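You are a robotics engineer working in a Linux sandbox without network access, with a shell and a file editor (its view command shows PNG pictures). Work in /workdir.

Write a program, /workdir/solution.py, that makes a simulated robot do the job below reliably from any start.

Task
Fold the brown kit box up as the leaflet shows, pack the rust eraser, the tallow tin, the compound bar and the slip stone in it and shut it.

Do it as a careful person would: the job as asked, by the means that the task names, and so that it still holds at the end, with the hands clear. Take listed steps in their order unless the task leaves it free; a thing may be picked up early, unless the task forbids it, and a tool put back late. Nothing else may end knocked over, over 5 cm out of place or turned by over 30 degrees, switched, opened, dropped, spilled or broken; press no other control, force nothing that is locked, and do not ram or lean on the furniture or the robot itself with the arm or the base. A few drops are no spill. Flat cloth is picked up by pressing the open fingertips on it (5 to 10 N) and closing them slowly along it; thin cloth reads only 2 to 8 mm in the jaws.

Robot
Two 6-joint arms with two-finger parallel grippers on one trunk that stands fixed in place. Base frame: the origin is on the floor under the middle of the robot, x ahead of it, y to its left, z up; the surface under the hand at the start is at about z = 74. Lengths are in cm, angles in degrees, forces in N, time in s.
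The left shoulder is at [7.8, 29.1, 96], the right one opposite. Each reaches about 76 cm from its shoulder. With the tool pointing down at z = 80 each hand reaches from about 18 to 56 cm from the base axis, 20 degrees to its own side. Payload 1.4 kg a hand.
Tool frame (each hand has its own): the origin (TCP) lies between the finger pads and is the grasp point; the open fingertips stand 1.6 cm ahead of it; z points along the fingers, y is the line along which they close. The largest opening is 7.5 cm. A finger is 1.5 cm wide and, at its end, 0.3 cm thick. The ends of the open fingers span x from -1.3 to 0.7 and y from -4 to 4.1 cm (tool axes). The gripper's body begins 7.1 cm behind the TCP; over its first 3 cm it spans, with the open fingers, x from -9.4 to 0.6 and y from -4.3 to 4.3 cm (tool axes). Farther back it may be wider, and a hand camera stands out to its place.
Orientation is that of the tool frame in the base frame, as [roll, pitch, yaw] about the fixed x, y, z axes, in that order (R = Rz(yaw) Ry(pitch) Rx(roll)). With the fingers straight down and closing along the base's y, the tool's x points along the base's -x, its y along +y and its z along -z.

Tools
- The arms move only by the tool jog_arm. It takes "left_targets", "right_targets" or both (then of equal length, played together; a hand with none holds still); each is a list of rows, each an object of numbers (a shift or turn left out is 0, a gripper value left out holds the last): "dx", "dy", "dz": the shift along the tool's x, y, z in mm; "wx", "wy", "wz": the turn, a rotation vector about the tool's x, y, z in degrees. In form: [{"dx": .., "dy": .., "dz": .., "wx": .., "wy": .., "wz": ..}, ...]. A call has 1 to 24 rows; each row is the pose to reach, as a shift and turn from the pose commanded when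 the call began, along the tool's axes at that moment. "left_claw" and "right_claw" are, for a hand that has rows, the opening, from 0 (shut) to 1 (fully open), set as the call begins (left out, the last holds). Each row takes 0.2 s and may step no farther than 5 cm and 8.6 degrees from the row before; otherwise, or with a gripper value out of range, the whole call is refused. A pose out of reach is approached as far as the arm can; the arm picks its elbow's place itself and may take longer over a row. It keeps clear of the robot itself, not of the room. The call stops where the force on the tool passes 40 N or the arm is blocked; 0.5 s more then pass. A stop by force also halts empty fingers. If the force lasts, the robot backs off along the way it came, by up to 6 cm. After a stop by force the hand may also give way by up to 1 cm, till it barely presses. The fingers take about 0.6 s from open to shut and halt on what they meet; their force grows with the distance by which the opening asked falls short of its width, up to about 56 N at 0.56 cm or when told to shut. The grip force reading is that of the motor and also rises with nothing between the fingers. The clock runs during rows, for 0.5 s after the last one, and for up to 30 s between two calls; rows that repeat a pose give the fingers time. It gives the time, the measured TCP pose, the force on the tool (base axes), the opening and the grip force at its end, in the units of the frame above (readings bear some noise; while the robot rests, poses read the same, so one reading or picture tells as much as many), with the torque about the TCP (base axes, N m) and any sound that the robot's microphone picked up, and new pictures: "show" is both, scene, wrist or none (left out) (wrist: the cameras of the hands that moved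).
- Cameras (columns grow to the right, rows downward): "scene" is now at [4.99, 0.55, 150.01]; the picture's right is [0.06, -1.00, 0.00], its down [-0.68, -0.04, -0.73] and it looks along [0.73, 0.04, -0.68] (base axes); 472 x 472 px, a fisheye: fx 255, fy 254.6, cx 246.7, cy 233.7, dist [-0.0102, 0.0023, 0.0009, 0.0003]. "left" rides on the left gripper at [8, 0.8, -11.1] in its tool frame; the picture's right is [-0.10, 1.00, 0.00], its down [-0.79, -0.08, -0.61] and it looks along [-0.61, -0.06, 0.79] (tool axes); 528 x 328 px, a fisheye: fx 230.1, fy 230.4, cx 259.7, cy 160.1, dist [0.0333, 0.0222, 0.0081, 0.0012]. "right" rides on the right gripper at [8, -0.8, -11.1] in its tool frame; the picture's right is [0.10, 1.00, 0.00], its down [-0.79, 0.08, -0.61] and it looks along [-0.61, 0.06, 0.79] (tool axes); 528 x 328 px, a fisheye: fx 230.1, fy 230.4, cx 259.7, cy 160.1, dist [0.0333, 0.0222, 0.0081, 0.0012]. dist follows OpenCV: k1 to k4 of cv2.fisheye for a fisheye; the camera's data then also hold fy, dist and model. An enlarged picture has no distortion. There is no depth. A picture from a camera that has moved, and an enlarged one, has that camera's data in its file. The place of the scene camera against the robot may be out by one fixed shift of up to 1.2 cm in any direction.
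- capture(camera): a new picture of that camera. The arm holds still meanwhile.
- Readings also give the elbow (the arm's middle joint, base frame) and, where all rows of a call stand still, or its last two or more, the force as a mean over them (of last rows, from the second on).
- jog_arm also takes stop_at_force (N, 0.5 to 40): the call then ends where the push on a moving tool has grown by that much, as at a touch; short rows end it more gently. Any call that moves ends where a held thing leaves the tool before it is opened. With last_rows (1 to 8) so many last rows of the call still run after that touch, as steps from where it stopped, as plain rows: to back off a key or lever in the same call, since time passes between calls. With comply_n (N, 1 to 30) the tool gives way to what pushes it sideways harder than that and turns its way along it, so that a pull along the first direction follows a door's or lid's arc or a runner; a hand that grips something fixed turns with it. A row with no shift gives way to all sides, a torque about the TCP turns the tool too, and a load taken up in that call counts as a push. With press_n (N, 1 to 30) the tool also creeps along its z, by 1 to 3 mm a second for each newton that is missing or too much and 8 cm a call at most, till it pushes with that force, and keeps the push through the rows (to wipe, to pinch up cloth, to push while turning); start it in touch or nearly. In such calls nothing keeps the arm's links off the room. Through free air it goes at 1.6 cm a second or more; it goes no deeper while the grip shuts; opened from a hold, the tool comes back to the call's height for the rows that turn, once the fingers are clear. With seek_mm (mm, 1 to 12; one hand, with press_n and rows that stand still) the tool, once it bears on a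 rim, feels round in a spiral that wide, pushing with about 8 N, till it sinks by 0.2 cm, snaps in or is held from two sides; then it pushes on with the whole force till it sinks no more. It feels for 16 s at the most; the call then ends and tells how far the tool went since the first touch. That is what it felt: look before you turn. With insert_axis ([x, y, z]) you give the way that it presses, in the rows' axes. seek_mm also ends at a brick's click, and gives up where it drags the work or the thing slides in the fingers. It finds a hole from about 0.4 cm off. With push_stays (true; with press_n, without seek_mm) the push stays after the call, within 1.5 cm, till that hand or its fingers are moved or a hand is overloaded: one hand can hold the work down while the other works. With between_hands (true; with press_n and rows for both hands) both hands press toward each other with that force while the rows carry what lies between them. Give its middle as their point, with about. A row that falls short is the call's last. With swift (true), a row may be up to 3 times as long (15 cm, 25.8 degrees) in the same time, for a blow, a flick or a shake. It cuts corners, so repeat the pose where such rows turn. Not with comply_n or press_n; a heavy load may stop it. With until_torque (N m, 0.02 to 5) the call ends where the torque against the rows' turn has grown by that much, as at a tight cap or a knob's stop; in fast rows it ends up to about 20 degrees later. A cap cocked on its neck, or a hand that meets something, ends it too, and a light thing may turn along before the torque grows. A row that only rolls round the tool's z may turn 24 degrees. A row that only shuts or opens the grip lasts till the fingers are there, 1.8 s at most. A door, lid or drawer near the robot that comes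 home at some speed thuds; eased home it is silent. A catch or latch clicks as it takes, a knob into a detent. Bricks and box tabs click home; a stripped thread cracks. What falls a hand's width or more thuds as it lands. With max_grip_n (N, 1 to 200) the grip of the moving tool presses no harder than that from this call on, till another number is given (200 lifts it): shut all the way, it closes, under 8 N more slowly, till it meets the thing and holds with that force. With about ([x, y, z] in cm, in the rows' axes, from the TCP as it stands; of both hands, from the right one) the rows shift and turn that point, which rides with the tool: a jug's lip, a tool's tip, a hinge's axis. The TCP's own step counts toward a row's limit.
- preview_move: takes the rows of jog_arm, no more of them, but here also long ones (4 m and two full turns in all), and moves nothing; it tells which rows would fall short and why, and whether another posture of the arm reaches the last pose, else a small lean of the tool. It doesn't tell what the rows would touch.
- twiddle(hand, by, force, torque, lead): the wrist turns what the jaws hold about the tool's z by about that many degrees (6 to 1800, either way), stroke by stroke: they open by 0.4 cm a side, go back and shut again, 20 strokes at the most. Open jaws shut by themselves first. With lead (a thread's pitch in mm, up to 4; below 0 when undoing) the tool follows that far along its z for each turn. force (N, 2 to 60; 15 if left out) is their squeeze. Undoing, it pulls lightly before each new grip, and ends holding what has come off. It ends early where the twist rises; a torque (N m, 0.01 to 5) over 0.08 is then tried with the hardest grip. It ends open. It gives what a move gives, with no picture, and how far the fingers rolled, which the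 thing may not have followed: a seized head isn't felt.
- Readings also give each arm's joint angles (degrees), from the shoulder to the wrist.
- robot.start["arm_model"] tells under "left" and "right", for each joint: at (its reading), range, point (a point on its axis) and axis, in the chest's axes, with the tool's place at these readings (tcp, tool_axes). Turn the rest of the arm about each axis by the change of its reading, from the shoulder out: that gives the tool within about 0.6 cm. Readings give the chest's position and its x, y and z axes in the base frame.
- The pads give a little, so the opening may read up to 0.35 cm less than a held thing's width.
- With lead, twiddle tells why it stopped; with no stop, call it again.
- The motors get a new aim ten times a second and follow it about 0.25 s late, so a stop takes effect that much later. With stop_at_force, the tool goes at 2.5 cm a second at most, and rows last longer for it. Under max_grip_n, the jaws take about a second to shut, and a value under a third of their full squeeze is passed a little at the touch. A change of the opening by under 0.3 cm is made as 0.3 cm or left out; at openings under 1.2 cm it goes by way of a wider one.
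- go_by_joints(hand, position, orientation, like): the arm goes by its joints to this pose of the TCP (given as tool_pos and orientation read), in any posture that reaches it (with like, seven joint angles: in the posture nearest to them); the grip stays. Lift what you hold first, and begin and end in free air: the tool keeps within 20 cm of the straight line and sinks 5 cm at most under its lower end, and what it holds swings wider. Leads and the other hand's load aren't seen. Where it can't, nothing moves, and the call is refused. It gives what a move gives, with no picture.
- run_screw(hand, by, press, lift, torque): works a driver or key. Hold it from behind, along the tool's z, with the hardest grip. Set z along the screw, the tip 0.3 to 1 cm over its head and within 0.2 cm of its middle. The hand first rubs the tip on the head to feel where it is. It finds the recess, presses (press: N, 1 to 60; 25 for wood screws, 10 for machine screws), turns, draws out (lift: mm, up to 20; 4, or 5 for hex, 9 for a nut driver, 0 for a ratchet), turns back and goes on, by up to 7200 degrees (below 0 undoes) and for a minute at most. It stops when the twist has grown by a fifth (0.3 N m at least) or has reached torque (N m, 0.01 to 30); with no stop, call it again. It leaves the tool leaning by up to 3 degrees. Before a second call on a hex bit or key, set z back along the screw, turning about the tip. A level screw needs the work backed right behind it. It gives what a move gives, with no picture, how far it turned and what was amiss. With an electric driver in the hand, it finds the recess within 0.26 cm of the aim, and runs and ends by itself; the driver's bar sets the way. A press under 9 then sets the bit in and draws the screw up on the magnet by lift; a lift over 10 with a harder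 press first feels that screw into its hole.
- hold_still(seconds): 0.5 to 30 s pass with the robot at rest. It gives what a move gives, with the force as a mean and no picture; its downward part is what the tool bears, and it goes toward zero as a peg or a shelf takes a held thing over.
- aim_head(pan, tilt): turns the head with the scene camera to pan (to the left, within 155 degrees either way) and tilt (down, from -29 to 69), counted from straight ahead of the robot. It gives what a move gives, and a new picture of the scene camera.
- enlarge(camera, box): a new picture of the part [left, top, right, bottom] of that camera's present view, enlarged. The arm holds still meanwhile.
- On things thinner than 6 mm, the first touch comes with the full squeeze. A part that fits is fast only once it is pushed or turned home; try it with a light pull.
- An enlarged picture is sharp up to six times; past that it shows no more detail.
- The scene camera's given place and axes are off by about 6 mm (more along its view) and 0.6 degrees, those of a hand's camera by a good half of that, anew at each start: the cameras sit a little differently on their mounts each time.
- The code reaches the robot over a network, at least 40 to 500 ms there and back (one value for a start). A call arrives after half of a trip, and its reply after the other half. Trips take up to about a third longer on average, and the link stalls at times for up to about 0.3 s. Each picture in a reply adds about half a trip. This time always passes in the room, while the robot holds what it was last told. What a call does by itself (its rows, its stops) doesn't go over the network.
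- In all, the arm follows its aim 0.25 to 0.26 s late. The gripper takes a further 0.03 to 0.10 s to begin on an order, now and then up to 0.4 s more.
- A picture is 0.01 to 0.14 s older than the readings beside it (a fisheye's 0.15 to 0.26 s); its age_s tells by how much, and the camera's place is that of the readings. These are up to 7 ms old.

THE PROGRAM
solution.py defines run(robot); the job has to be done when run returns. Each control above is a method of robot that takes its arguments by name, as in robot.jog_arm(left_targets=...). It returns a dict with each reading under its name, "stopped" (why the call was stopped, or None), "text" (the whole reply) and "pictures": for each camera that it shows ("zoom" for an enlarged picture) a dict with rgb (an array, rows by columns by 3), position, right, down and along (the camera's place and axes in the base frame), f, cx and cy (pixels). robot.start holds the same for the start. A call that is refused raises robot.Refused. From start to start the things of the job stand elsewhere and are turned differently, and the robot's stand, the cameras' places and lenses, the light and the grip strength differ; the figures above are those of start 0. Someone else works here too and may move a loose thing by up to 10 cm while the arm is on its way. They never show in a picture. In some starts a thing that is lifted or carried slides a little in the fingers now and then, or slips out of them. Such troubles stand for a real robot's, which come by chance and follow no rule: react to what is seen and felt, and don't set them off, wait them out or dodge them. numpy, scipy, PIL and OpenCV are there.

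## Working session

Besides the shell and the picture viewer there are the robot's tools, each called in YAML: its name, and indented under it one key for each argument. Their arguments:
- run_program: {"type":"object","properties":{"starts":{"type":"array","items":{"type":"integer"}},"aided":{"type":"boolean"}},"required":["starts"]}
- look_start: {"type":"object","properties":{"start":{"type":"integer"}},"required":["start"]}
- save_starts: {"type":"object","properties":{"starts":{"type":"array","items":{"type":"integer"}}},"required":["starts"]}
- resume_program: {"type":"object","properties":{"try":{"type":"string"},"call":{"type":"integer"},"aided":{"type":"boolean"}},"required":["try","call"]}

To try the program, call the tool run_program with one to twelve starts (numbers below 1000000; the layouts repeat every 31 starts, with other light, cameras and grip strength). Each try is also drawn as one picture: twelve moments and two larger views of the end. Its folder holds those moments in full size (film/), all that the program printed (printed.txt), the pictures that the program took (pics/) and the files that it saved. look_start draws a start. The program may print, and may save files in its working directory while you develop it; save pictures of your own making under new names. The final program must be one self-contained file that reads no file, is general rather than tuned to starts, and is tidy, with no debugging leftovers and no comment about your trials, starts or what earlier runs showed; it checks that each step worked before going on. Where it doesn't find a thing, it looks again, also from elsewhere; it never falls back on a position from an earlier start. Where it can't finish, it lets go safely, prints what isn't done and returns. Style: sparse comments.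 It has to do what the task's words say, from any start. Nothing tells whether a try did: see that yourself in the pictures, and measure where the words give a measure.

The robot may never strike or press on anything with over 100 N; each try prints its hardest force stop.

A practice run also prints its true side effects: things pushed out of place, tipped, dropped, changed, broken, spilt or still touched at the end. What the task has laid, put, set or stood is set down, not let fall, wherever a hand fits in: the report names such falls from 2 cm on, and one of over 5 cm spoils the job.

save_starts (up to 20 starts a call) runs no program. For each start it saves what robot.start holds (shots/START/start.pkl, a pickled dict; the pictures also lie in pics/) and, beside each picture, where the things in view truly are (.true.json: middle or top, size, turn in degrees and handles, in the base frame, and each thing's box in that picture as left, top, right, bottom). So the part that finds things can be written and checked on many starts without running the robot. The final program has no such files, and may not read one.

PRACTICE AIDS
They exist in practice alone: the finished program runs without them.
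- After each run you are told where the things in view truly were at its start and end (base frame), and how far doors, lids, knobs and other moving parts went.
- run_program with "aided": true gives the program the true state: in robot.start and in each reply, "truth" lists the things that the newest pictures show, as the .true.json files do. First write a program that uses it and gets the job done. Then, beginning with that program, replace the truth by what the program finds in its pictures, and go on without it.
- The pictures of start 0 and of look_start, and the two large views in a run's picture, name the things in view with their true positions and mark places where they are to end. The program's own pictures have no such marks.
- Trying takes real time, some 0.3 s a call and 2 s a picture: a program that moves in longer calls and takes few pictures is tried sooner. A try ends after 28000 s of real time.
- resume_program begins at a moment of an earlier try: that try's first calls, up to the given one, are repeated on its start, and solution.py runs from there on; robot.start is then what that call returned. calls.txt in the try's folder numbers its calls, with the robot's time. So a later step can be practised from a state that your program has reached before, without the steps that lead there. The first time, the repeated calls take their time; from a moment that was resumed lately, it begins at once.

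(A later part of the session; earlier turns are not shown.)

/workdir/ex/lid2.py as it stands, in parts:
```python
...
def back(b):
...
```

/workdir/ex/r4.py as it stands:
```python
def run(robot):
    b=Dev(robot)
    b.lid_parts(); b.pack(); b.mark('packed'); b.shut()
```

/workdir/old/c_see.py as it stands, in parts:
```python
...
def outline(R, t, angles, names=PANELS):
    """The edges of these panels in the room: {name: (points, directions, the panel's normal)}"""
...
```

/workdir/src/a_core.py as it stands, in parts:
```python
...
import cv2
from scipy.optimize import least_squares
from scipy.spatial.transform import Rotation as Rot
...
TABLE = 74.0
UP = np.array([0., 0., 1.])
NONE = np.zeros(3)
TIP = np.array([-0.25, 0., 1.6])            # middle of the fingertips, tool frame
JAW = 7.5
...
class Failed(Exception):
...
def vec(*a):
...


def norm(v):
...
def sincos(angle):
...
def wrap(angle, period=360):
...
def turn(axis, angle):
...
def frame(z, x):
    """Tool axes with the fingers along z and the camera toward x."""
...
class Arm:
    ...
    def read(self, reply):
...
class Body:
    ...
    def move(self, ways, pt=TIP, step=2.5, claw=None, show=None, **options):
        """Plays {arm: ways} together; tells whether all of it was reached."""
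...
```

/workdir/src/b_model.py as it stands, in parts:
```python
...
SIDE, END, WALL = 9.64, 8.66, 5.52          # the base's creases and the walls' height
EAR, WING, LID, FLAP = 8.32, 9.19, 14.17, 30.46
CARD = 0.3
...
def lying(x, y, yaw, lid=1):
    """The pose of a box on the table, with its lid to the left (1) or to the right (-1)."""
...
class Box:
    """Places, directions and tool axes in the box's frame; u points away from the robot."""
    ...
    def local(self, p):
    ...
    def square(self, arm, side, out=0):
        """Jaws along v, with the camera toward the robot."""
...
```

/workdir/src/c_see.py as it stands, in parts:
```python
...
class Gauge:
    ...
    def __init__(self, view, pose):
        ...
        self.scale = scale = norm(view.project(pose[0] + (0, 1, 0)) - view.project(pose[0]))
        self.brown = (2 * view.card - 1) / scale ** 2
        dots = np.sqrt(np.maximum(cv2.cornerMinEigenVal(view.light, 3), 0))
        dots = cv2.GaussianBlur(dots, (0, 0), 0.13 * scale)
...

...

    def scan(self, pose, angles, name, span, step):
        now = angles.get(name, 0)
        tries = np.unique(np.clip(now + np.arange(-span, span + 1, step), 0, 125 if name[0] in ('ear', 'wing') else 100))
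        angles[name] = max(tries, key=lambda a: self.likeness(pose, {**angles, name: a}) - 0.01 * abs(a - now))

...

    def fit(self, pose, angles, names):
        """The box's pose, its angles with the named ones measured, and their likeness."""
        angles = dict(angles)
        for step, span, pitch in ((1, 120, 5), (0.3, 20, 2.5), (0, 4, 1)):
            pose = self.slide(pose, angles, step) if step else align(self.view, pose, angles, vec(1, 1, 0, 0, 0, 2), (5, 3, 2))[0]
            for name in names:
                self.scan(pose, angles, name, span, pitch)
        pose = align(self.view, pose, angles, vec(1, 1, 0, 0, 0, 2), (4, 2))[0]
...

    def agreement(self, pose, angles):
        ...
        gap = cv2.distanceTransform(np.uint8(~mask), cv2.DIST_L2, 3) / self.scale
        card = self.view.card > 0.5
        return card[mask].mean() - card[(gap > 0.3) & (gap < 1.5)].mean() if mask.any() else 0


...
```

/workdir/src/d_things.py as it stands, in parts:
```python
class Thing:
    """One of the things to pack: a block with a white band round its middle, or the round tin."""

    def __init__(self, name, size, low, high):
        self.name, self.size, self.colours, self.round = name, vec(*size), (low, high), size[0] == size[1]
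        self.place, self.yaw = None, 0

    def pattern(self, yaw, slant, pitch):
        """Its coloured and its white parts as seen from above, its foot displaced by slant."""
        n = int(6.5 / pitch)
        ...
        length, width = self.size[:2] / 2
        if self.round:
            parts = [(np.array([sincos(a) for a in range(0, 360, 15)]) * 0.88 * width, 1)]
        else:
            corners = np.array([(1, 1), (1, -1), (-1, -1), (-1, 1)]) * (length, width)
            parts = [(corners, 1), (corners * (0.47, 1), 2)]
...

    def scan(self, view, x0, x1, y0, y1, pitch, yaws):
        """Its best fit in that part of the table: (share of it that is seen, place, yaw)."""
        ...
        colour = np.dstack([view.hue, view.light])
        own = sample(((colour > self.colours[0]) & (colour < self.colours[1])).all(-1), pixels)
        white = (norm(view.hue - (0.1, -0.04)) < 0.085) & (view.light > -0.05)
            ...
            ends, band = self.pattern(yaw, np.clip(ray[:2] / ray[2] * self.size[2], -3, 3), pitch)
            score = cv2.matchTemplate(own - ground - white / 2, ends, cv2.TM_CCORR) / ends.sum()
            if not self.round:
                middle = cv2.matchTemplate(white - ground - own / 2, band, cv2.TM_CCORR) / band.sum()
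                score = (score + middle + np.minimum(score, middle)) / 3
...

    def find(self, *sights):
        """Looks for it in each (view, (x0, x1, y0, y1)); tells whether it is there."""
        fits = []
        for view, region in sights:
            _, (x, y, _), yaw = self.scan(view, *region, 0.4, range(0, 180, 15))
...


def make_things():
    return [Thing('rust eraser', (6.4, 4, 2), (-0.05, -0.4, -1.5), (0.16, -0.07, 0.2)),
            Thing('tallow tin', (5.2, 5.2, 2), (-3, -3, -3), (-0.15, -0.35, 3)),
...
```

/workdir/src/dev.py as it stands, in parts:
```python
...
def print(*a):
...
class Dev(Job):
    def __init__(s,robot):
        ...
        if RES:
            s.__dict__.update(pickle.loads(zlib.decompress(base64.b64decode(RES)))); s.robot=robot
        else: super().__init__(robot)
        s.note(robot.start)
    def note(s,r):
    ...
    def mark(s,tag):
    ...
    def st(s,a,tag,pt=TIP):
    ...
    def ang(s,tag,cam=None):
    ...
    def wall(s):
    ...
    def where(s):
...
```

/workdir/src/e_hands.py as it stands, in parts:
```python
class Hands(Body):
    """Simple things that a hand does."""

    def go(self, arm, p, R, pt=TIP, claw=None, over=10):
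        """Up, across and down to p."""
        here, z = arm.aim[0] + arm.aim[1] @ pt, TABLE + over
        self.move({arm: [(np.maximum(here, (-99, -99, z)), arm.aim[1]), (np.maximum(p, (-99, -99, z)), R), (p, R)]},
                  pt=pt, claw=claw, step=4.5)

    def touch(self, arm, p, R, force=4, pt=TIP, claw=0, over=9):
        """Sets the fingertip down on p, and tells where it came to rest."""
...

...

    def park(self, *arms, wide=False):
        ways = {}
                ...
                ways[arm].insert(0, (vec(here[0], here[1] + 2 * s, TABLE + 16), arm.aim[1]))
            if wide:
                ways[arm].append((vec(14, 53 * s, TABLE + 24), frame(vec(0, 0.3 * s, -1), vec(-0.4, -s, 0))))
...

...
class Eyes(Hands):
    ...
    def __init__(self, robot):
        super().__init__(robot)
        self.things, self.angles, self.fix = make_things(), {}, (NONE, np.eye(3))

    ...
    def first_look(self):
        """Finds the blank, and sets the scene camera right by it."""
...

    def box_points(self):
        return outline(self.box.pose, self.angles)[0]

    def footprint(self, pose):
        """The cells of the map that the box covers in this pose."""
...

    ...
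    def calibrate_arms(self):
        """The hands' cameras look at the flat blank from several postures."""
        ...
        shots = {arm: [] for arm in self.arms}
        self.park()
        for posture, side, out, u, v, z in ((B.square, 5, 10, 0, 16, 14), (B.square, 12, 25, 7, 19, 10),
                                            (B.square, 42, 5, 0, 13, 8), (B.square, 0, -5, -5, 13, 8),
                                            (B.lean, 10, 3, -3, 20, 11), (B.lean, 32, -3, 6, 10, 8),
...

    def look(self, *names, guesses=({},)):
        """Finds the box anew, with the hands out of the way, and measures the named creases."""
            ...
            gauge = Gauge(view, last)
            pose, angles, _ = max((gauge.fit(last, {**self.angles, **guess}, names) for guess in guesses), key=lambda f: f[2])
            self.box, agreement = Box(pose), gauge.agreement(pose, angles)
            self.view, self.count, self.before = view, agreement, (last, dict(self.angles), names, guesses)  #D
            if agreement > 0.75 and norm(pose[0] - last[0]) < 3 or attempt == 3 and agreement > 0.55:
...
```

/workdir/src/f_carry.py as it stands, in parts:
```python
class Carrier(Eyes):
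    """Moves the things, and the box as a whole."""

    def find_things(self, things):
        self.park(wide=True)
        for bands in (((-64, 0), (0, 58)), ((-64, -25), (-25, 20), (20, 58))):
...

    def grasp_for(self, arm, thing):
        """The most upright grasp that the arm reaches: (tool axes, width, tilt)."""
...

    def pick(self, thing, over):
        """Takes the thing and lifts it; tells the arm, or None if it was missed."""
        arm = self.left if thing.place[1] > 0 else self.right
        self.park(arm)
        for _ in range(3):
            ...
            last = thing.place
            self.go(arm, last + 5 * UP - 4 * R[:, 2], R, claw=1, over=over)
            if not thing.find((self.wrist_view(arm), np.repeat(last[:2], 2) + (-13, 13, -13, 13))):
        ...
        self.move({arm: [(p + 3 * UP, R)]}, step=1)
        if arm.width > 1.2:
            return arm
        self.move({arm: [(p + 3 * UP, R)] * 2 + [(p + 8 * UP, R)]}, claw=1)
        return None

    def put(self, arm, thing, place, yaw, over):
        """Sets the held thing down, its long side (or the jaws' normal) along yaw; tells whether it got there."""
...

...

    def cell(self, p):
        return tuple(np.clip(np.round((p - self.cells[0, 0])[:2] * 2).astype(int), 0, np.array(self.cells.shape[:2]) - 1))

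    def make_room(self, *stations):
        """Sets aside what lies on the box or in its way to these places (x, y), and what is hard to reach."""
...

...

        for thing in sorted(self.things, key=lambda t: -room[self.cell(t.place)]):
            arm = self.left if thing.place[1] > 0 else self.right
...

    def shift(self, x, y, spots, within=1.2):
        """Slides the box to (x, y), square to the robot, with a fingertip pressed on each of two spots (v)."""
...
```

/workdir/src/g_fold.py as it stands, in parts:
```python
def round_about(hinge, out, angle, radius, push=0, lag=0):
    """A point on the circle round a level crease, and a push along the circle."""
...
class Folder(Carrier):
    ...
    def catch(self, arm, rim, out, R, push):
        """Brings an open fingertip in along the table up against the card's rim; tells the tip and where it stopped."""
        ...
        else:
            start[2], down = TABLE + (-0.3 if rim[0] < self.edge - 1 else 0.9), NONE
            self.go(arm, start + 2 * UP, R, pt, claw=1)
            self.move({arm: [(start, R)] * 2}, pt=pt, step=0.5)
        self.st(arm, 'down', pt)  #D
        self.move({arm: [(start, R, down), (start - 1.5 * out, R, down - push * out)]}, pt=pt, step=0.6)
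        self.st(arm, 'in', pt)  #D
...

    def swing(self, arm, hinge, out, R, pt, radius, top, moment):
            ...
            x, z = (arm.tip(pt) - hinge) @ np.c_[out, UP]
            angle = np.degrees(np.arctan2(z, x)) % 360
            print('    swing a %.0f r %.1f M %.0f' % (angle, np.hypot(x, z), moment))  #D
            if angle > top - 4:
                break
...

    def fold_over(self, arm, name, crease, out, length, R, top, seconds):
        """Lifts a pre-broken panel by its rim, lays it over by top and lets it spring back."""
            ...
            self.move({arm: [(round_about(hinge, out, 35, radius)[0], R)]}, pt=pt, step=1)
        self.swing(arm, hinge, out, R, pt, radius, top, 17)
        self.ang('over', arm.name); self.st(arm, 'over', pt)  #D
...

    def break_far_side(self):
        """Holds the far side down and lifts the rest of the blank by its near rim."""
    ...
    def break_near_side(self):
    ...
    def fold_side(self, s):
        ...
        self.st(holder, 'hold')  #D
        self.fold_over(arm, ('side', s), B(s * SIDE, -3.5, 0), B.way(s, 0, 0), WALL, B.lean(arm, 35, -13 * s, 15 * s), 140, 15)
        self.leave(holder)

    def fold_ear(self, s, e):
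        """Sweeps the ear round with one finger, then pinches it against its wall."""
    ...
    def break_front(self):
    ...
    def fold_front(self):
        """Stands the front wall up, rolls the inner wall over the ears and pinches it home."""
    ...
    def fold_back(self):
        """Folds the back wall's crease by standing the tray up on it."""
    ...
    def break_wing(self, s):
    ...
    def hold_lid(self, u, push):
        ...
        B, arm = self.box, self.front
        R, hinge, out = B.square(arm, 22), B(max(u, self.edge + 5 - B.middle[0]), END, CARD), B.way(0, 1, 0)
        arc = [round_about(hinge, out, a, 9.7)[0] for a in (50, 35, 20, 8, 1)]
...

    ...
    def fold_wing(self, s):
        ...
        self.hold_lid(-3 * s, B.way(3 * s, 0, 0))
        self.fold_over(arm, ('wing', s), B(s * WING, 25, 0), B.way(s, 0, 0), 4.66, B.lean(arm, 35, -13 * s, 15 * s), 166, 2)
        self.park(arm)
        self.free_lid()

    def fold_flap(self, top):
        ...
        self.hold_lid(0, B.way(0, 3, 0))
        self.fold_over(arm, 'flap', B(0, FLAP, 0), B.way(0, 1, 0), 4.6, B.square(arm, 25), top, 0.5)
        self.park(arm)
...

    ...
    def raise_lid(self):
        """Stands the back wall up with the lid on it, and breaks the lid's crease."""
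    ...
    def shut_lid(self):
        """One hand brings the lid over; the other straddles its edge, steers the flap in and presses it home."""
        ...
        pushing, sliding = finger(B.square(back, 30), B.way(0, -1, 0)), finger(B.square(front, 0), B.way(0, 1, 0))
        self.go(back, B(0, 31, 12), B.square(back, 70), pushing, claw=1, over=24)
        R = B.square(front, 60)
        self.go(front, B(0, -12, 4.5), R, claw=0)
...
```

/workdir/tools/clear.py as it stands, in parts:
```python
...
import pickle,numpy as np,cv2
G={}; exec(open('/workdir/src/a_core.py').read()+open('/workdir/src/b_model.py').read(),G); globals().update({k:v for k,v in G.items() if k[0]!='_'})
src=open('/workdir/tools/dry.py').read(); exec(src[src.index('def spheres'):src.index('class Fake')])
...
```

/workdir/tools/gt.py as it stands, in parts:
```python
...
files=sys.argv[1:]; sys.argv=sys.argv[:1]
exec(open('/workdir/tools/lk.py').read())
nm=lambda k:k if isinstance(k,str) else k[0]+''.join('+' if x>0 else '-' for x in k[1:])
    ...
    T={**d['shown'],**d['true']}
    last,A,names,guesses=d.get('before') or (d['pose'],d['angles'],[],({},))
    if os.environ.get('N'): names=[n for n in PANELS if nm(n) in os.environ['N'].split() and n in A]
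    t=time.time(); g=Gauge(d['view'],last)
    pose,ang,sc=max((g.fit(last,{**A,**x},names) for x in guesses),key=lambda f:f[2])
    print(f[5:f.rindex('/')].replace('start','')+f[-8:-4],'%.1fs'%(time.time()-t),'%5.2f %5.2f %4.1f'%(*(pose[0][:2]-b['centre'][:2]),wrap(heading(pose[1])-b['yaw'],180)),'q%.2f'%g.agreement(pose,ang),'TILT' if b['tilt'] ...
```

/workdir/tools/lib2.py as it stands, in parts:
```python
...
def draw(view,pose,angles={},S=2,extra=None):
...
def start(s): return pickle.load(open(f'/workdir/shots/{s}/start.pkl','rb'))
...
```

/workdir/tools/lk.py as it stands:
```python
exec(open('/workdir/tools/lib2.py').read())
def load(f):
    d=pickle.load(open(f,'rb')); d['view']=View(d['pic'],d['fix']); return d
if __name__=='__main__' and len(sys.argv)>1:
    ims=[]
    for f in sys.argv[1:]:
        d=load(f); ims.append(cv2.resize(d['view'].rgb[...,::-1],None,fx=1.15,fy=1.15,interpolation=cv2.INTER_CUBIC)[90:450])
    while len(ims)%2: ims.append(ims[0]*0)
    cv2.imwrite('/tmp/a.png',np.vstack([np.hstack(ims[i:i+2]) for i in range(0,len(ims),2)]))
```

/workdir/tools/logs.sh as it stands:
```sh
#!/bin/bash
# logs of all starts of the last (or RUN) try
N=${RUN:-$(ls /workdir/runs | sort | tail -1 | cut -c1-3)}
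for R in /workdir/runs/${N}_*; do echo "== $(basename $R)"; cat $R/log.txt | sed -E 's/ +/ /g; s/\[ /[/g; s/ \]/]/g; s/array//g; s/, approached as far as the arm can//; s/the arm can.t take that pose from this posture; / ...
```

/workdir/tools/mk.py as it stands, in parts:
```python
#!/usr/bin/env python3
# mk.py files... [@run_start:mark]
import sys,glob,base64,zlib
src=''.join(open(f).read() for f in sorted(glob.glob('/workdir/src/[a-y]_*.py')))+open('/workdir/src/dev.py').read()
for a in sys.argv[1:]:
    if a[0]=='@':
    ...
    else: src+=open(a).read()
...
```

```bash
cd /workdir; python3 - <<'EOF'
def sub(f,a,b,n=1):
    s=open(f).read(); assert s.count(a)>=1,(f,a); open(f,'w').write(s.replace(a,b) if n==0 else s.replace(a,b,n))
def cut(f,a,b,new):
    s=open(f).read(); i=s.index(a); j=s.index(b,i) if b else len(s); open(f,'w').write(s[:i]+new+s[j:])
g='src/g_fold.py'
cut(g,'    def fold_over(','        self.swing(arm, hinge, out, R, pt, radius, top, 17)','''    def fold_over(self, arm, crease, out, length, R, top, seconds):
        """Lifts a pre-broken panel by its rim, lays it over by top and lets it spring back."""
        hinge, radius, lean = crease + 0.5 * UP, 0.72 * length, 0.9 * (R[:, 2] @ out) / R[2, 2]
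        pt, tip = self.catch(arm, crease + (length - 0.3) * out, out, R, 4)
        felt = (tip - crease) @ out + lean - length
        if felt > -1.5:
            rows = [round_about(hinge + (felt - lean) * out - 1.2 * UP, out, a, length, push, 60 - a)
                    for a, push in ((15, 7), (30, 7.5), (45, 6.5), (60, 6))]
            self.move({arm: [(p, R, force) for p, force in rows]}, pt=pt, step=1)
            self.ang('lift', arm.name); self.st(arm, '60', pt)  #D
            hinge += min(felt, 1) / 2 * out
''')
sub(g,"self.fold_over(arm, ('side', s), ","self.fold_over(arm, ")
sub(g,"self.fold_over(arm, ('wing', s), ","self.fold_over(arm, ")
sub(g,"self.fold_over(arm, 'flap', ","self.fold_over(arm, ")
sub(g,"angle = np.degrees(np.arctan2(z, x)) % 360","angle = (np.degrees(np.arctan2(z, x)) + 90) % 360 - 90")
sub(g,"            print('    swing a %.0f r %.1f M %.0f' % (angle, np.hypot(x, z), moment))  #D\n","")
sub(g,"else 0.9), NONE","else 0.75), NONE")
sub(g,'''            self.move({arm: [(start, R)] * 2}, pt=pt, step=0.5)
''','''            self.move({arm: [(start, R)] * 2}, pt=pt, step=0.5)
            start[2] -= np.clip(arm.tip(pt)[2] - start[2], -0.6, 0.6)
''')
sub(g,"R, hinge, out = B.square(arm, 22), B(max(u, self.edge + 5 - B.middle[0]), END, CARD), B.way(0, 1, 0)",
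      "hinge, out = B(max(u, self.edge + 5 - B.middle[0]), END, CARD), B.way(0, 1, 0)\n        R = B.square(arm, 22, np.clip(3 * (hinge[0] - 41), 0, 12))")
sub(g,"        self.go(back, B(0, 31, 12), B.square(back, 70), pushing, claw=1, over=24)\n","        self.go(back, B(0, 31, 12), B.square(back, 66), pushing, claw=1, over=20)\n")

e='src/e_hands.py'
cut(e,'    def park(','            if wide:','''    def headroom(self, start, end):
        """How high over the table a hand has to pass the box on a straight way."""
        points, way = self.box_points() - start * (1, 1, 0), (end - start)[:2]
        along = np.clip(points[:, :2] @ way / max(way @ way, 1e-9), 0, 1)
        return points[norm(points[:, :2] - along[:, None] * way) < 9, 2].max(initial=TABLE + WALL) - TABLE + 3.5

    def park(self, *arms, wide=False):
        ways = {}
        for arm in arms or self.arms:
            s, here, end = arm.side, arm.aim[0] + arm.aim[1] @ TIP, vec(30, 37 * arm.side, TABLE + 24)
            ways[arm], z = [(end, frame(-UP, vec(-1, 0, 0)))], TABLE + max(self.headroom(here, end), 16)
            if here[2] < z - 1:
                ways[arm].insert(0, (vec(*here[:2], z), arm.aim[1]))
''')
sub(e,'''    """Simple things that a hand does."""
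''','''    """Simple things that a hand does."""

    def __init__(self, robot):
        super().__init__(robot)
        self.box, self.angles = Box(lying(45, 0, 0)), {}

    def box_points(self):
        return outline(self.box.pose, self.angles)[0]
''')
sub(e,'''    def box_points(self):
        return outline(self.box.pose, self.angles)[0]

    def footprint''','''    def footprint''')
sub(e,"self.things, self.angles, self.fix = make_things(), {}, (NONE, np.eye(3))","self.things, self.fix = make_things(), (NONE, np.eye(3))")
sub(e,"        self.park()\n        for attempt in range(4):","        self.park()\n        names += ('back',) * (self.angles.get('back', 0) > 0 and 'back' not in names)\n        for attempt in range(4):")

c='src/c_see.py'
sub(c,"        self.brown = (2 * view.card - 1) / scale ** 2\n","        self.card = np.where(binary_fill_holes(view.card > 0.5) & ~view.table, np.maximum(view.card, view.card < 0.5), view.card)\n        self.brown = (2 * self.card - 1) / scale ** 2\n")
sub(c,"card = self.view.card > 0.5\n","card = self.card > 0.5\n")
sub('src/a_core.py',"from scipy.optimize","from scipy.ndimage import binary_fill_holes\nfrom scipy.optimize")

t='src/d_things.py'
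sub(t,'''    def __init__(self, name, size, low, high):
        self.name, self.size, self.colours, self.round = name, vec(*size), (low, high), size[0] == size[1]
''','''    def __init__(self, name, size, *looks):
        """looks: for each way that it may show, the range of its colour and the share of it that has to be seen."""
        self.name, self.size, self.looks, self.round = name, vec(*size), looks, size[0] == size[1]
''')
sub(t,'''        """Its coloured and its white parts as seen from above, its foot displaced by slant."""''','''        """Its coloured part and its band (the tin's surroundings) as seen from above, its foot displaced by slant."""''')
sub(t,"parts = [(np.array([sincos(a) for a in range(0, 360, 15)]) * 0.88 * width, 1)]","circle = np.array([sincos(a) for a in range(0, 360, 15)]) * width\n            parts = [(1.8 * circle, 2), (1.3 * circle, 0), (0.88 * circle, 1)]")
sub(t,"def scan(self, view, x0,","def scan(self, view, low, high, x0,")
sub(t,"(colour > self.colours[0]) & (colour < self.colours[1])","(colour > low) & (colour < high)")
sub(t,'''            if not self.round:
                middle''','''            if self.round:
                score -= cv2.matchTemplate(own, band, cv2.TM_CCORR) / band.sum()
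            else:
                middle''')
sub(t,"own - ground - white / 2, ends","own - np.maximum(ground + white / 2 - own, 0), ends")
cut(t,"        fits = []\n","def make_things",'''        for low, high, needed in self.looks:
            fits = []
            for view, region in sights:
                _, (x, y, _), yaw = self.scan(view, low, high, *region, 0.4, range(0, 180, 15))
                fits.append(self.scan(view, low, high, x - 1.2, x + 1.2, y - 1.2, y + 1.2, 0.1, np.arange(yaw - 21, yaw + 22, 3)))
            score, place, yaw = max(fits, key=lambda fit: fit[0])
            self.score = score  #D
            if score > needed:
                self.place, self.yaw = place, yaw
                return True
        return False


''')
cut(t,"    return [Thing('rust",None,'''    return [Thing('rust eraser', (6.4, 4, 2), ((-0.05, -0.4, -1.5), (0.16, -0.07, 0.2), 0.35)),
            Thing('tallow tin', (5.2, 5.2, 2), ((-3, -3, -3), (-0.15, -0.35, 3), 0.35), ((0.04, -0.16, -0.3), (0.2, 0, 1), 0.75)),
            Thing('compound bar', (6.6, 3, 2), ((-3, 0.08, -3), (-0.14, 3, 3), 0.35)),
            Thing('slip stone', (7, 2.6, 1.8), ((0.37, 0.1, -3), (3, 3, 3), 0.35))]
''')

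f='src/f_carry.py'
sub(f,"def pick(self, thing, over):","def pick(self, thing):")
sub(f,"        self.park(arm)\n        for _ in range(3):","        self.park()\n        for _ in range(3):")
sub(f,"R, claw=1, over=over)","R, claw=1, over=self.headroom(arm.tip(), last))")
sub(f,"        if arm.width > 1.2:\n            return arm\n","        if arm.width > 1.2:\n            self.load = arm, thing\n            return arm\n")
cut(f,'    def put(','    def cell(','''    def put(self, arm, thing, place, yaw):
        """Sets the held thing down, its long side (or the jaws' normal) along yaw; tells whether it got there."""
        pt, grip = thing.held[0], arm.aim[1]
        axis = np.cross(grip[:, 1], UP) if thing.round else grip @ thing.held[1][:, 0]
        swing = wrap(yaw - np.degrees(np.arctan2(axis[1], axis[0])), 180)
        R = min((turn(UP, swing + k) @ grip for k in (0, 180)), key=lambda R: R[0, 0])
        for _ in range(3):
            if arm.width > 1.2:
                self.go(arm, place + 8 * UP, R, pt, over=self.headroom(arm.tip(), place))
            if arm.width > 1.2 and self.move({arm: [(place + 2.5 * UP, R)] * 2}, pt=pt, step=1.5):
                aim = place + np.clip(place - arm.tip(pt), -1, 1) * (0.7, 0.7, 0)
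                self.move({arm: [(aim + 0.2 * UP, R), (aim, R, -4 * UP)]}, pt=pt, step=0.4)
            here, held = arm.tip(pt), arm.width > 1.2
            if not held or here[2] < place[2] + 2.3:
                break
        else:
            raise Failed('the %s could not be set down' % thing.name)
        self.move({arm: [(here, R)] * 4 + [(here + 7.5 * held * UP, R)]}, pt=pt, step=1.5,
                  claw=min(1, (arm.width + 1.2) / JAW), max_grip_n=200)
        self.load = None
        if held:
            thing.place, thing.yaw = here * (1, 1, 0) + TABLE * UP, yaw
        return held

    def carry(self, thing, target):
        """Brings the thing to target(arm), which gives (place, yaw); if that fails, finds it again."""
        arm = self.pick(thing)
        if not (arm and self.put(arm, thing, *target(arm))):
            self.look()
            self.find_things([thing])

''')
cut(f,'        for thing in sorted(self.things, key=lambda t: -room','    def shift(','''        for _ in range(10):
            awkward = [t for t in things if room[self.cell(t.place)] < 6.5 or self.grasp_for(self.arm_for(t), t)[2] > 20]
            if not awkward:
                return
            thing = max(awkward, key=lambda t: room[self.cell(t.place)])
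            before = thing.place
            if self.carry(thing, spot):
                things = [t for t in things if t is not thing]
        raise Failed('the %s could not be set aside' % thing.name)

''')
sub(f,"            before = thing.place\n","")
sub(f,'''        if not (arm and self.put(arm, thing, *target(arm))):
            self.look()
            self.find_things([thing])
''','''        if arm and self.put(arm, thing, *target(arm)):
            return True
        self.look()
        self.find_things([thing])
        return False
''')
sub(f,"which gives (place, yaw); if that fails, finds it again.","which gives (place, yaw), or else finds it again; tells which.")
sub(f,"def make_room(self, *stations):","def make_room(self, things, *stations):")
sub(f,"        arm = self.left if thing.place[1] > 0 else self.right\n","        arm = self.arm_for(thing)\n")
sub(f,"    def grasp_for(","    def arm_for(self, thing):\n        return self.left if thing.place[1] > 0 else self.right\n\n    def grasp_for(")
sub(f,'''    """Moves the things, and the box as a whole."""
''','''    """Moves the things, and the box as a whole."""

    load = None
''')
EOF
cat > src/h_job.py <<'EOF'


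class Job(Folder):
    """The leaflet's steps in their order, each checked in a picture."""

    def prepare(self):
        self.first_look()
        self.find_things(self.things)
        print('edge', self.edge, 'leaflet', self.leaflet, 'box', self.box.middle, self.box.yaw, [t.place[:2] for t in self.things])  #D
        good = self.calibrate_arms()
        print('calibration', good)  #D
        self.y = -6 * self.box.lid
        self.look()
        self.make_room(self.things, (min(41, self.leaflet - 20), self.y), (self.near(), self.y))
        self.look()

    def near(self):
        return min(max(41, self.edge + 12.5), self.leaflet - 17)

    def station(self, low, high):
        """Has the box square before the robot, between these distances."""
        x, y, _ = self.box.middle
        if not low - 0.6 < x < high + 0.6 or abs(y - self.y) > 3 or abs(self.box.yaw) > 5:
            self.shift(np.clip(x, low, high), self.y, (0, 20) if self.angles.get('front', 0) > 5 else (-11, 18), 0.8)

    def clear_of_edge(self, rim, farthest):
        """A distance at which the near rim lies either well on the table or well over its edge."""
        if self.edge + rim + 3.2 < farthest:
            return min(max(41, self.edge + rim + 3.2), self.leaflet - 17)
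        return min(41, self.edge + rim - 1.7)

    def achieve(self, name, rest, low, high, fold):
        """Folds a crease, which should then rest at rest, till it is seen between low and high."""
        for attempt in range(4):
            fold(attempt)
            self.angles[name] = rest
            self.look(name)
            if low <= self.angles[name] <= high:
                return
        raise Failed('the %s does not stay folded' % (name if isinstance(name, str) else name[0]))

    def broken(self, name):
        """Tells whether a crease is seen to have taken a first set."""
        self.angles[name] = 13
        self.look(name, span=13)
        return self.angles[name] > 5

    def far_side(self, attempt):
        if attempt % 2 == 0:
            x = self.clear_of_edge(SIDE + WALL, 42.2)
            for _ in range(3):
                self.station(x, x)
                self.break_far_side()
                if self.broken(('side', 1)):
                    break
        self.station(min(38, self.leaflet - 19), min(42, self.leaflet - 19))
        self.fold_side(1)

    def near_side(self, attempt):
        if attempt % 2 == 0:
            for _ in range(3):
                self.station(self.near(), self.near() + 2)
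                self.break_near_side()
                if self.broken(('side', -1)):
                    break
        self.station(self.near(), self.near() + 2)
        self.fold_side(-1)

    def sides(self):
        self.achieve(('side', 1), 85, 72, 100, self.far_side)
        self.mark('far')  #D
        self.achieve(('side', -1), 85, 72, 100, self.near_side)
        self.mark('sides')  #D

    def ears(self):
        def ear(_):
            if s > 0:
                self.station(min(38, self.leaflet - 19), min(44, self.leaflet - 19))
            else:
                self.station(max(39, self.edge + 11.5), 52)
            self.fold_ear(s, e)

        for s, e in ((-1, -1), (1, -1), (1, 1), (-1, 1)):
            self.achieve(('ear', s, e), 90, 72, 115, ear)
        self.mark('ears')  #D

    def front_wall(self):
        x = max(min(41, self.leaflet - 17), self.edge + 8)
        for _ in range(3):
            self.station(x - 1, x + 2)
            self.break_front()
            if self.broken('front'):
                break
        self.mark('prefront')  #D
        for _ in range(4):
            self.station(x - 1, x + 2)
            self.fold_front()
            self.look('front', guesses=[dict(zip(('front', 'top', 'inner'), a)) for a in ((90, 83, 97), (45, 45, 55), (25, 0, 0))])
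            if self.angles['front'] > 78:
                self.angles.update({name: 90 for name in self.angles if name[0] == 'side' or name[::2] == ('ear', -1)}, front=90)
                self.mark('front')  #D
                return
        raise Failed('the front wall does not lock')

    def lid_creases(self):
        """Breaks the creases of the wings and the flap while the lid lies flat, then folds the back wall."""
        near, x = max(39, self.edge + 12.2), min(max(41, self.edge + 6), 43.5, self.leaflet - 17.5)
        for name, low, high, crease in ((('wing', -1), near, 52, lambda: self.break_wing(-1)),
                                        (('wing', 1), x - 1, x + 1, lambda: self.break_wing(1)),
                                        ('flap', x - 1, x + 1, self.break_flap)):
            for _ in range(3):
                self.station(low, high)
                crease()
                if self.broken(name):
                    break
        x = min(max(self.clear_of_edge(WING + 4.66, 43.3), self.edge + 6.5), 43.5)
        self.station(x - 0.2, x + 0.2)
        self.mark('creased')  #D
        self.achieve('back', 27, 15, 60, lambda _: self.fold_back())
        self.mark('back')  #D

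    def lid_parts(self):
        for s in (1, -1):
            self.achieve(('wing', s), 96, 84, 125, lambda _: self.fold_wing(s))
        self.achieve('flap', 61, 50, 100, lambda attempt: self.fold_flap(117 + 6 * attempt))
        self.mark('flap')  #D
        self.angles['lid'] = 12
        self.achieve('back', 43, 33, 90, lambda _: self.raise_lid())
        self.mark('raised')  #D

    def packed(self, thing):
        u, v, _ = self.box.local(thing.place)
        return abs(u) < 8 and abs(v) < 7

    def pack(self):
        """The things go into the tray's four quarters, each on the side of the hand that brings it."""
        slots = dict(zip(self.things, ((-3.9, 2.7), (3.9, -2.5), (3.9, 3.3), (-3.9, -3.3))))
        for _ in range(8):
            self.find_things(self.things)
            self.where()  #D
            left = [t for t in self.things if not self.packed(t)]
            if not left:
                return
            for thing in left:
                self.look()
                self.make_room([thing])
                self.carry(thing, lambda arm: (self.box(*slots[thing], CARD), self.box.yaw))
        raise Failed('the %s is not in the box' % left[0].name)

    def shut(self):
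        for _ in range(3):
            self.look()
            self.shut_lid()
            self.look('lid', guesses=[dict(back=90, lid=90, flap=90), dict(back=60, lid=45, flap=60)])
            if self.angles['back'] + self.angles['lid'] > 170:
                return
        raise Failed('the lid does not stay shut')
EOF
python3 - <<'EOF'
def sub(f,a,b,n=1):
    s=open(f).read(); assert s.count(a)>=1,(f,a); open(f,'w').write(s.replace(a,b) if n==0 else s.replace(a,b,n))
import os; os.chdir('/workdir')
e='src/e_hands.py'; c='src/c_see.py'
sub(e,"def look(self, *names, guesses=({},)):","def look(self, *names, guesses=({},), span=120):")
sub(e,"{**self.angles, **guess}, names)","{**self.angles, **guess}, names, span)")
sub(e,"names, guesses)  #D","names, guesses, span)  #D")
sub(c,"def fit(self, pose, angles, names):","def fit(self, pose, angles, names, widest):")
sub(c,"""        angles = dict(angles)
""","""        start, angles = angles, dict(angles)
""")
sub(c,"self.scan(pose, angles, name, span, pitch)","self.scan(pose, angles, name, span, pitch, start.get(name, 0) + widest)")
sub(c,"def scan(self, pose, angles, name, span, step):","def scan(self, pose, angles, name, span, step, most):")
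sub(c,"0, 125 if name[0] in ('ear', 'wing') else 100))","0, min(most, 125 if name[0] in ('ear', 'wing') else 100)))")
sub('tools/gt.py',"last,A,names,guesses=d.get('before') or (d['pose'],d['angles'],[],({},))","last,A,names,guesses,span=(*(d.get('before') or (d['pose'],d['angles'],[],({},))),120)[:5]")
sub('tools/gt.py',"{**A,**x},names)","{**A,**x},names,span)")
EOF
N="back lid" python3 tools/gt.py runs/055*/look_*.pkl; python3 tools/mk.py ex/r4.py @054_start7:back
```

```text
055_7_322 0.1s -0.48 -0.56  0.5 q0.98  back 28/28
055_7_343 0.1s -0.51 -0.53  0.1 q0.86  back 28/27
055_7_364 0.1s -0.50 -0.58  0.1 q0.98  back 29/28
055_7_378 0.2s -0.47 -0.34  0.4 q0.98  back 44/41 lid 12/12
055_7_436 0.2s -0.48  2.53  0.6 q0.73  back 44/35 lid 12/9
055_7_464 0.2s -0.51 -0.33 -0.2 q0.95  back 90/87 lid 92/83
/workdir/runs/054_start7/mark_back_297.pkl
```

```bash
cd /workdir; python3 - <<'EOF'
def sub(f,a,b,n=1):
    s=open(f).read(); assert s.count(a)>=1,(f,a); open(f,'w').write(s.replace(a,b) if n==0 else s.replace(a,b,n))
c='src/c_see.py'; e='src/e_hands.py'
sub(c,"def fit(self, pose, angles, names, widest):","def fit(self, pose, angles, names, widest, moved):")
sub(c,"in ((1, 120, 5), (0.3, 20, 2.5), (0, 4, 1)):","in ((1 if moved else 0.01, 120, 5), (0.3, 20, 2.5), (0, 4, 1)):")
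sub(e,"            pose, angles, _ = max((gauge.fit(last, {**self.angles, **guess}, names, span) for guess in guesses), key=lambda f: f[2])\n",
"            fits = [gauge.fit(last, {**self.angles, **guess}, names, span, moved) for guess in guesses for moved in (False, True)]\n            pose, angles, _ = max(fits, key=lambda f: f[2])\n")
sub('tools/gt.py',"names,span) for x in guesses)","names,span,m) for x in guesses for m in (0,1))")
EOF
python3 - <<'EOF'
import sys; sys.argv=['x']
exec(open('/workdir/tools/lk.py').read())
d=load('runs/055_start7/look_464.pkl'); T={**d['angles'],**d['shown'],**d['true']}; print(T)
b=d['box']; p=lying(b['centre'][0]-.48,b['centre'][1]-.52,b['yaw'])
a=draw(d['view'],d['pose'],d['angles'],1); c=draw(d['view'],p,T,1)
cv2.imwrite('/tmp/a.png',np.hstack([d['view'].rgb[...,::-1],a,c]))
EOF
python3 tools/mk.py ex/r4.py @054_start7:back
```

```text
{('side', 1): 90.0, ('side', -1): 89.2, ('ear', -1, -1): 89.6, ('ear', 1, -1): 89.6, ('ear', 1, 1): 90.0, ('ear', -1, 1): 90.5, 'front': 89.5, 'top': 82.0, 'inner': 97.2, ('wing', -1): -2.8, ('wing', 1): 94.7, 'flap': 92.5, 'back': 87.0, 'lid': 83.7}
/workdir/runs/054_start7/mark_back_297.pkl
```

View /tmp/a.png

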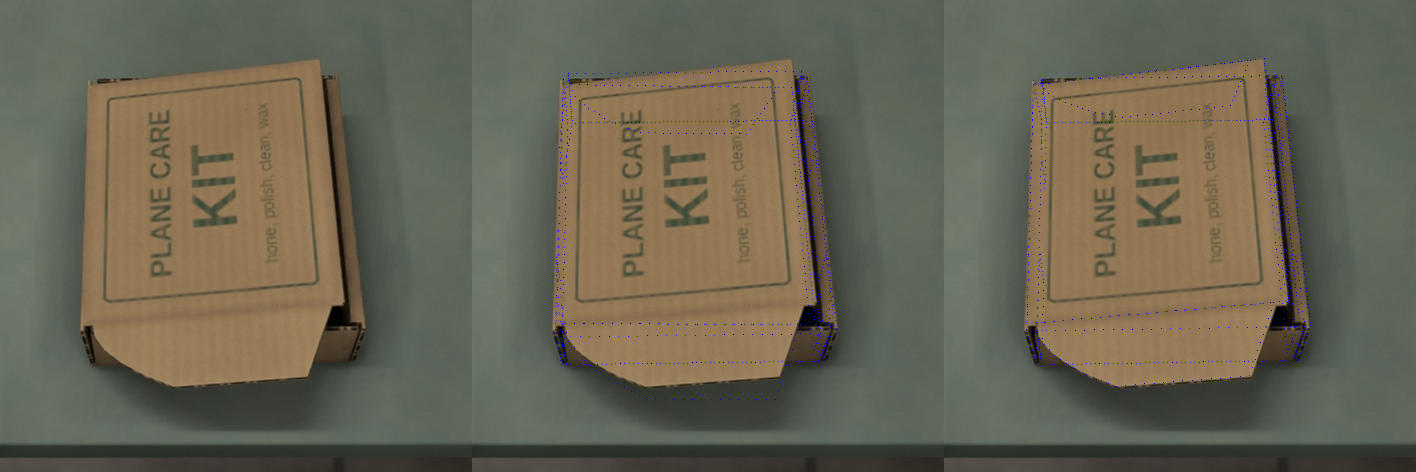

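resume_program:
  try: "054_start7"
  call: 297
  aided: true

```text
start 7: the program crashed; ended at 812 s after 92 calls; force stops 0; side effects: none; picture: runs/056_start7/film.png
truly, at the start (base frame, cm): brown kit box middle [49.0, 9.5, 74.1], turned -11.0 degrees; rust eraser middle [51.5, 43.6, 75.3], turned -150.0 degrees; brown kit box inside top [49.0, 9.6, 74.3], turned -11.0 degrees; tallow tin middle [45.0, -21.5, 75.0], turned 175.0 degrees; compound bar middle [38.2, 50.7, 75.0], turned 119.0 degrees; slip stone middle [52.5, -36.4, 74.9], turned -92.0 degrees; brown kit box left back ear middle [39.1, 23.0, 74.1], turned to 0.0 degrees (shut 90.0, open 0.0); brown kit box left side middle [36.8, 11.9, 74.1], turned to 0.0 degrees (shut 90.0, open 0.0); brown kit box left front ear middle [34.6, 0.9, 74.1], turned to 0.0 degrees (shut 90.0, open 0.0); brown kit box left lid wing middle [42.4, 34.0, 74.2], turned to 0.0 degrees (shut 90.0, open 0.0); brown kit box back wall middle [51.3, 20.7, 74.1], turned to -0.0 degrees (shut 90.0, open 0.0); brown kit box inner wall middle [45.5, -7.7, 74.1], turned to 0.0 degrees (shut 90.0, open 0.0); brown kit box wall top middle [46.1, -4.8, 74.1], turned to 0.0 degrees (shut 90.0, open 0.0); brown kit box front wall middle [46.7, -1.7, 74.1], turned to -0.0 degrees (shut 90.0, open 0.0); brown kit box lid middle [53.4, 31.4, 74.1], turned to 0.0 degrees (shut 90.0, open 0.0); brown kit box right back ear middle [63.4, 18.0, 74.1], turned to 0.0 degrees (shut 90.0, open 0.0)
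truly, at the end (base frame, cm): brown kit box middle [42.4, -6.3, 74.1], turned -1.0 degrees; rust eraser middle [32.2, 42.3, 75.0], turned -153.0 degrees; brown kit box inside top [42.4, -6.1, 74.3], turned -1.0 degrees; tallow tin middle [42.5, -31.4, 75.0], turned 154.0 degrees; compound bar middle [38.2, 50.7, 75.0], turned 119.0 degrees; slip stone middle [52.5, -36.4, 74.9], turned -92.0 degrees
truly, parts that move: brown kit box left back ear turns from 90 (shut) to 0 (open) degrees: 0 at the start, 0 to 90 on the way, 90 at the end; brown kit box left side turns from 90 (shut) to 0 (open) degrees: 0 at the start, 0 to 88.8 on the way, 88.8 at the end; brown kit box left front ear turns from 90 (shut) to 0 (open) degrees: 0 at the start, 0 to 89.7 on the way, 89.6 at the end; brown kit box left lid wing turns from 90 (shut) to 0 (open) degrees: 0 at the start, 0 to 165.1 on the way, 97.1 at the end; brown kit box back wall turns from 90 (shut) to 0 (open) degrees: -0 at the start, -0 to 90.5 on the way, 42.5 at the end; brown kit box inner wall turns from 90 (shut) to 0 (open) degrees: 0 at the start, 0 to 97.1 on the way, 97 at the end; brown kit box wall top turns from 90 (shut) to 0 (open) degrees: 0 at the start, 0 to 82.2 on the way, 82.2 at the end; brown kit box front wall turns from 90 (shut) to 0 (open) degrees: -0 at the start, -0 to 89.6 on the way, 89.5 at the end
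Traceback (most recent call last):
  File "solution.py", line 1523, in run
    b.lid_parts(); b.pack(); b.mark('packed'); b.shut()
                   ~~~~~~^^
  File "solution.py", line 1430, in pack
    self.find_things(self.things)
    ~~~~~~~~~~~~~~~~^^^^^^^^^^^^^
  File "solution.py", line 793, in find_things
    things = [t for t in things if not t.find(*sights)]
                                       ~~~~~~^^^^^^^^^
  File "solution.py", line 606, in find
    for low, high, needed in self.looks:
                             ^^^^^^^^^^
AttributeError: 'Thing' object has no attribute 'looks'
```

```bash
cd /workdir; python3 - <<'EOF'
d='src/dev.py'; s=open(d).read()
s=s.replace("s.robot=robot\n","s.robot=robot\n            for t,n in zip(s.things,make_things()): t.looks=n.looks\n")
open(d,'w').write(s)
EOF
tools/logs.sh | grep -E "look|wing-|MARK|\] (in|down)" | cut -c1-170; cat > ex/r5.py <<'EOF'
def run(robot):
    b=Dev(robot)
    b.pack(); b.mark('packed'); b.shut()
EOF
python3 tools/mk.py ex/r5.py @056_start7:raised
```

```text
[303] down l at [14.7 25.2 0.6] off [-0.3 0.2 0.2] F [0.4 -0.7 -4.1] w 7.44
[304] in l at [14. 25.1 0.6] off [0.5 0.1 0.] F [-4.2 -0.2 -1.8] w 7.5
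[322] look (41.9 -6.7 -0) q=0.98 wing+=99: wing+ 97 | 42.5 -6.2 -1 
[328] down l at [-14.9 24.9 1.3] off [0.2 -0.1 0.5] F [0.8 -3.2 -7.2] w 7.44
[329] in l at [-13.5 24.9 0.8] off [0. -0.1 0.6] F [4.4 -3. -7.6] w 7.47
[331] lift: wing- 57 | 42.4 -5.3 -1 tilt 27
[342] over: wing- 165 | 42.4 -5.3 -1 tilt 27
[351] look (41.9 -6.8 -1) q=0.98 wing-=96: wing- 97, back 30 | 42.4 -6.3 -1 
[357] down l at [0. 36.3 0.1] off [0. 0. 0.1] F [-0.2 -0.3 -3.8] w 7.44
[358] in l at [-0.1 34.3 0.2] off [-0.1 -0.4 0.1] F [0.2 -3.1 -2.7] w 7.47
[372] look (41.9 -6.8 -1) q=0.98 flap=64: flap 64, back 28 | 42.4 -6.3 -1 
MARK flap 372
[386] look (41.9 -6.9 -1) q=0.97 back=43: lid 13, back 43 | 42.4 -6.3 -1 
MARK raised 386
/workdir/runs/056_start7/mark_raised_386.pkl
```

resume_program:
  try: "056_start7"
  call: 386
  aided: true

```text
start 7: the program ran to its end; ended at 1000 s after 85 calls; force stops 0; side effects: none; picture: runs/057_start7/film.png
truly, at the start (base frame, cm): brown kit box middle [49.0, 9.5, 74.1], turned -11.0 degrees; rust eraser middle [51.5, 43.6, 75.3], turned -150.0 degrees; brown kit box inside top [49.0, 9.6, 74.3], turned -11.0 degrees; tallow tin middle [45.0, -21.5, 75.0], turned 175.0 degrees; compound bar middle [38.2, 50.7, 75.0], turned 119.0 degrees; slip stone middle [52.5, -36.4, 74.9], turned -92.0 degrees; brown kit box left back ear middle [39.1, 23.0, 74.1], turned to 0.0 degrees (shut 90.0, open 0.0); brown kit box left side middle [36.8, 11.9, 74.1], turned to 0.0 degrees (shut 90.0, open 0.0); brown kit box left front ear middle [34.6, 0.9, 74.1], turned to 0.0 degrees (shut 90.0, open 0.0); brown kit box left lid wing middle [42.4, 34.0, 74.2], turned to 0.0 degrees (shut 90.0, open 0.0); brown kit box back wall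 middle [51.3, 20.7, 74.1], turned to -0.0 degrees (shut 90.0, open 0.0); brown kit box inner wall middle [45.5, -7.7, 74.1], turned to 0.0 degrees (shut 90.0, open 0.0); brown kit box wall top middle [46.1, -4.8, 74.1], turned to 0.0 degrees (shut 90.0, open 0.0); brown kit box front wall middle [46.7, -1.7, 74.1], turned to -0.0 degrees (shut 90.0, open 0.0); brown kit box lid middle [53.4, 31.4, 74.1], turned to 0.0 degrees (shut 90.0, open 0.0); brown kit box right back ear middle [63.4, 18.0, 74.1], turned to 0.0 degrees (shut 90.0, open 0.0)
truly, at the end (base frame, cm): brown kit box middle [42.4, -5.7, 74.1], turned -1.0 degrees; brown kit box wall top middle [42.3, -14.0, 79.7], turned to 82.1 degrees (shut 90.0, open 0.0); brown kit box front wall middle [42.3, -14.4, 76.9], turned to 89.5 degrees (shut 90.0, open 0.0); brown kit box inner wall middle [42.3, -13.6, 77.0], turned to 97.1 degrees (shut 90.0, open 0.0); brown kit box lid flap middle [42.3, -13.2, 76.7], turned to 85.4 degrees (shut 90.0, open 0.0); brown kit box left side middle [32.8, -5.6, 76.9], turned to 89.7 degrees (shut 90.0, open 0.0); brown kit box left lid wing middle [33.5, -5.1, 77.2], turned to 96.5 degrees (shut 90.0, open 0.0); brown kit box lid middle [42.4, -5.0, 79.3], turned to 94.4 degrees (shut 90.0, open 0.0); brown kit box left back ear middle [35.8, 2.8, 76.9], turned to 89.5 degrees (shut 90.0, open 0.0); brown kit box back wall middle [42.5, 3.1, 76.9], turned to 87.9 degrees (shut 90.0, open 0.0); brown kit box right lid wing middle [51.4, -5.3, 77.2], turned to 96.2 degrees (shut 90.0, open 0.0); brown kit box right side middle [52.1, -5.8, 76.9], turned to 89.7 degrees (shut 90.0, open 0.0)
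truly, parts that move: brown kit box left back ear turns from 90 (shut) to 0 (open) degrees: 0 at the start, 0 to 91.9 on the way, 89.5 at the end; brown kit box left side turns from 90 (shut) to 0 (open) degrees: 0 at the start, 0 to 89.7 on the way, 89.7 at the end; brown kit box left front ear turns from 90 (shut) to 0 (open) degrees: 0 at the start, 0 to 89.6 on the way, 89.6 at the end; brown kit box left lid wing turns from 90 (shut) to 0 (open) degrees: 0 at the start, 0 to 165.1 on the way, 96.5 at the end; brown kit box back wall turns from 90 (shut) to 0 (open) degrees: -0 at the start, -0 to 90.5 on the way, 87.9 at the end; brown kit box inner wall turns from 90 (shut) to 0 (open) degrees: 0 at the start, 0 to 97.1 on the way, 97.1 at the end; brown kit box wall top turns from 90 (shut) to 0 (open) degrees: 0 at the start, 0 to 82.2 on the way, 82.1 at the end; brown kit box front wall turns from 90 (shut) to 0 (open) degrees: -0 at the start, -0 to 89.6 on the way, 89.5 at the end
```

```bash
cd /workdir; tools/logs.sh | cut -c1-170
```

```text
== 057_start7
 eraser [-11. 48.4 1.] 28 tin [0.5 -25.1 1.] -25 bar [-5.2 56.9 1.] -60 stone [10.6 -29.9 0.9] 89
[391] look (41.9 -6.9 -1) q=0.97 : | 42.4 -6.3 -1 
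[403] look (41.9 -6.9 -1) q=0.97 : | 42.4 -6.3 -1 
[415] look (41.9 -6.9 -1) q=0.97 : | 42.4 -6.3 -1 
[428] look (41.9 -6.9 -1) q=0.97 : | 42.4 -6.3 -1 
 eraser [-4. 3. 1.3] 0 tin [3.6 -2.5 1.3] -24 bar [3.5 3.9 1.3] 0 stone [-3.9 -3.5 1.2] -1
MARK packed 441
[443] look (41.9 -6.9 -1) q=0.97 : | 42.4 -6.3 -1 
[446] stop r at [0.1 -9.1 4.5] off [0.1 -0.1 -0.] F [-0.5 0.1 0.2] w 0.0
[449] 50: lid 43, back 90 | 42.4 -6.3 -1 
[449] 50 l at [0.1 3. 11.7] off [0.1 -0.6 1.2] F [0.1 -1.3 -3.3] w 7.5
 wall 91 lid 43
[451] 68: lid 60 | 42.4 -6.3 -1 
[451] 68 l at [0.1 2.1 9.6] off [0.1 -0.6 1.1] F [0.1 -0.8 -3.8] w 7.5
 wall 91 lid 60
[454] on: lid 64 | 42.4 -6.3 -1 
[454] on r at [0.1 -1.7 11.1] off [0.1 0.2 0.8] F [-0.4 0.4 -3.] w 7.47
 wall 91 lid 64
[456] folded: flap 104, lid 70, back 86 | 42.4 -6.3 -1 
[456] folded r at [0. 1.2 9.7] off [0. 0.6 0.6] F [-0.3 3.5 -2.1] w 7.5
 wall 86 lid 70
[458] 81: lid 84 | 42.4 -5.7 -1 
[458] 81 r at [0.1 0.9 7.5] off [0.1 0.9 0.4] F [-0.6 2.1 -0.2] w 7.5
 wall 87 lid 84
[461] off: flap 93 | 42.4 -5.7 -1 
[461] off l at [-0.3 3.7 6.9] off [-0.3 0. 0.3] F [0.4 -1. -4.7] w 7.5
 wall 87 lid 84
[464] down: back 89, flap 87, lid 93 | 42.4 -5.7 -1 
[464] down r at [-0.2 -6.1 5.1] off [-0.2 -0.6 -0.7] F [-0.3 0.4 -3.8] w 0.0
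[466] 12: | 42.4 -5.7 -1 
[466] 12 r at [-0.2 -6. 5.] off [-0. 0. -0.2] F [0.2 -0.2 -10.5] w 0.0
[471] look (41.9 -6.1 -1) q=0.97 lid=98: | 42.4 -5.7 -1 
```

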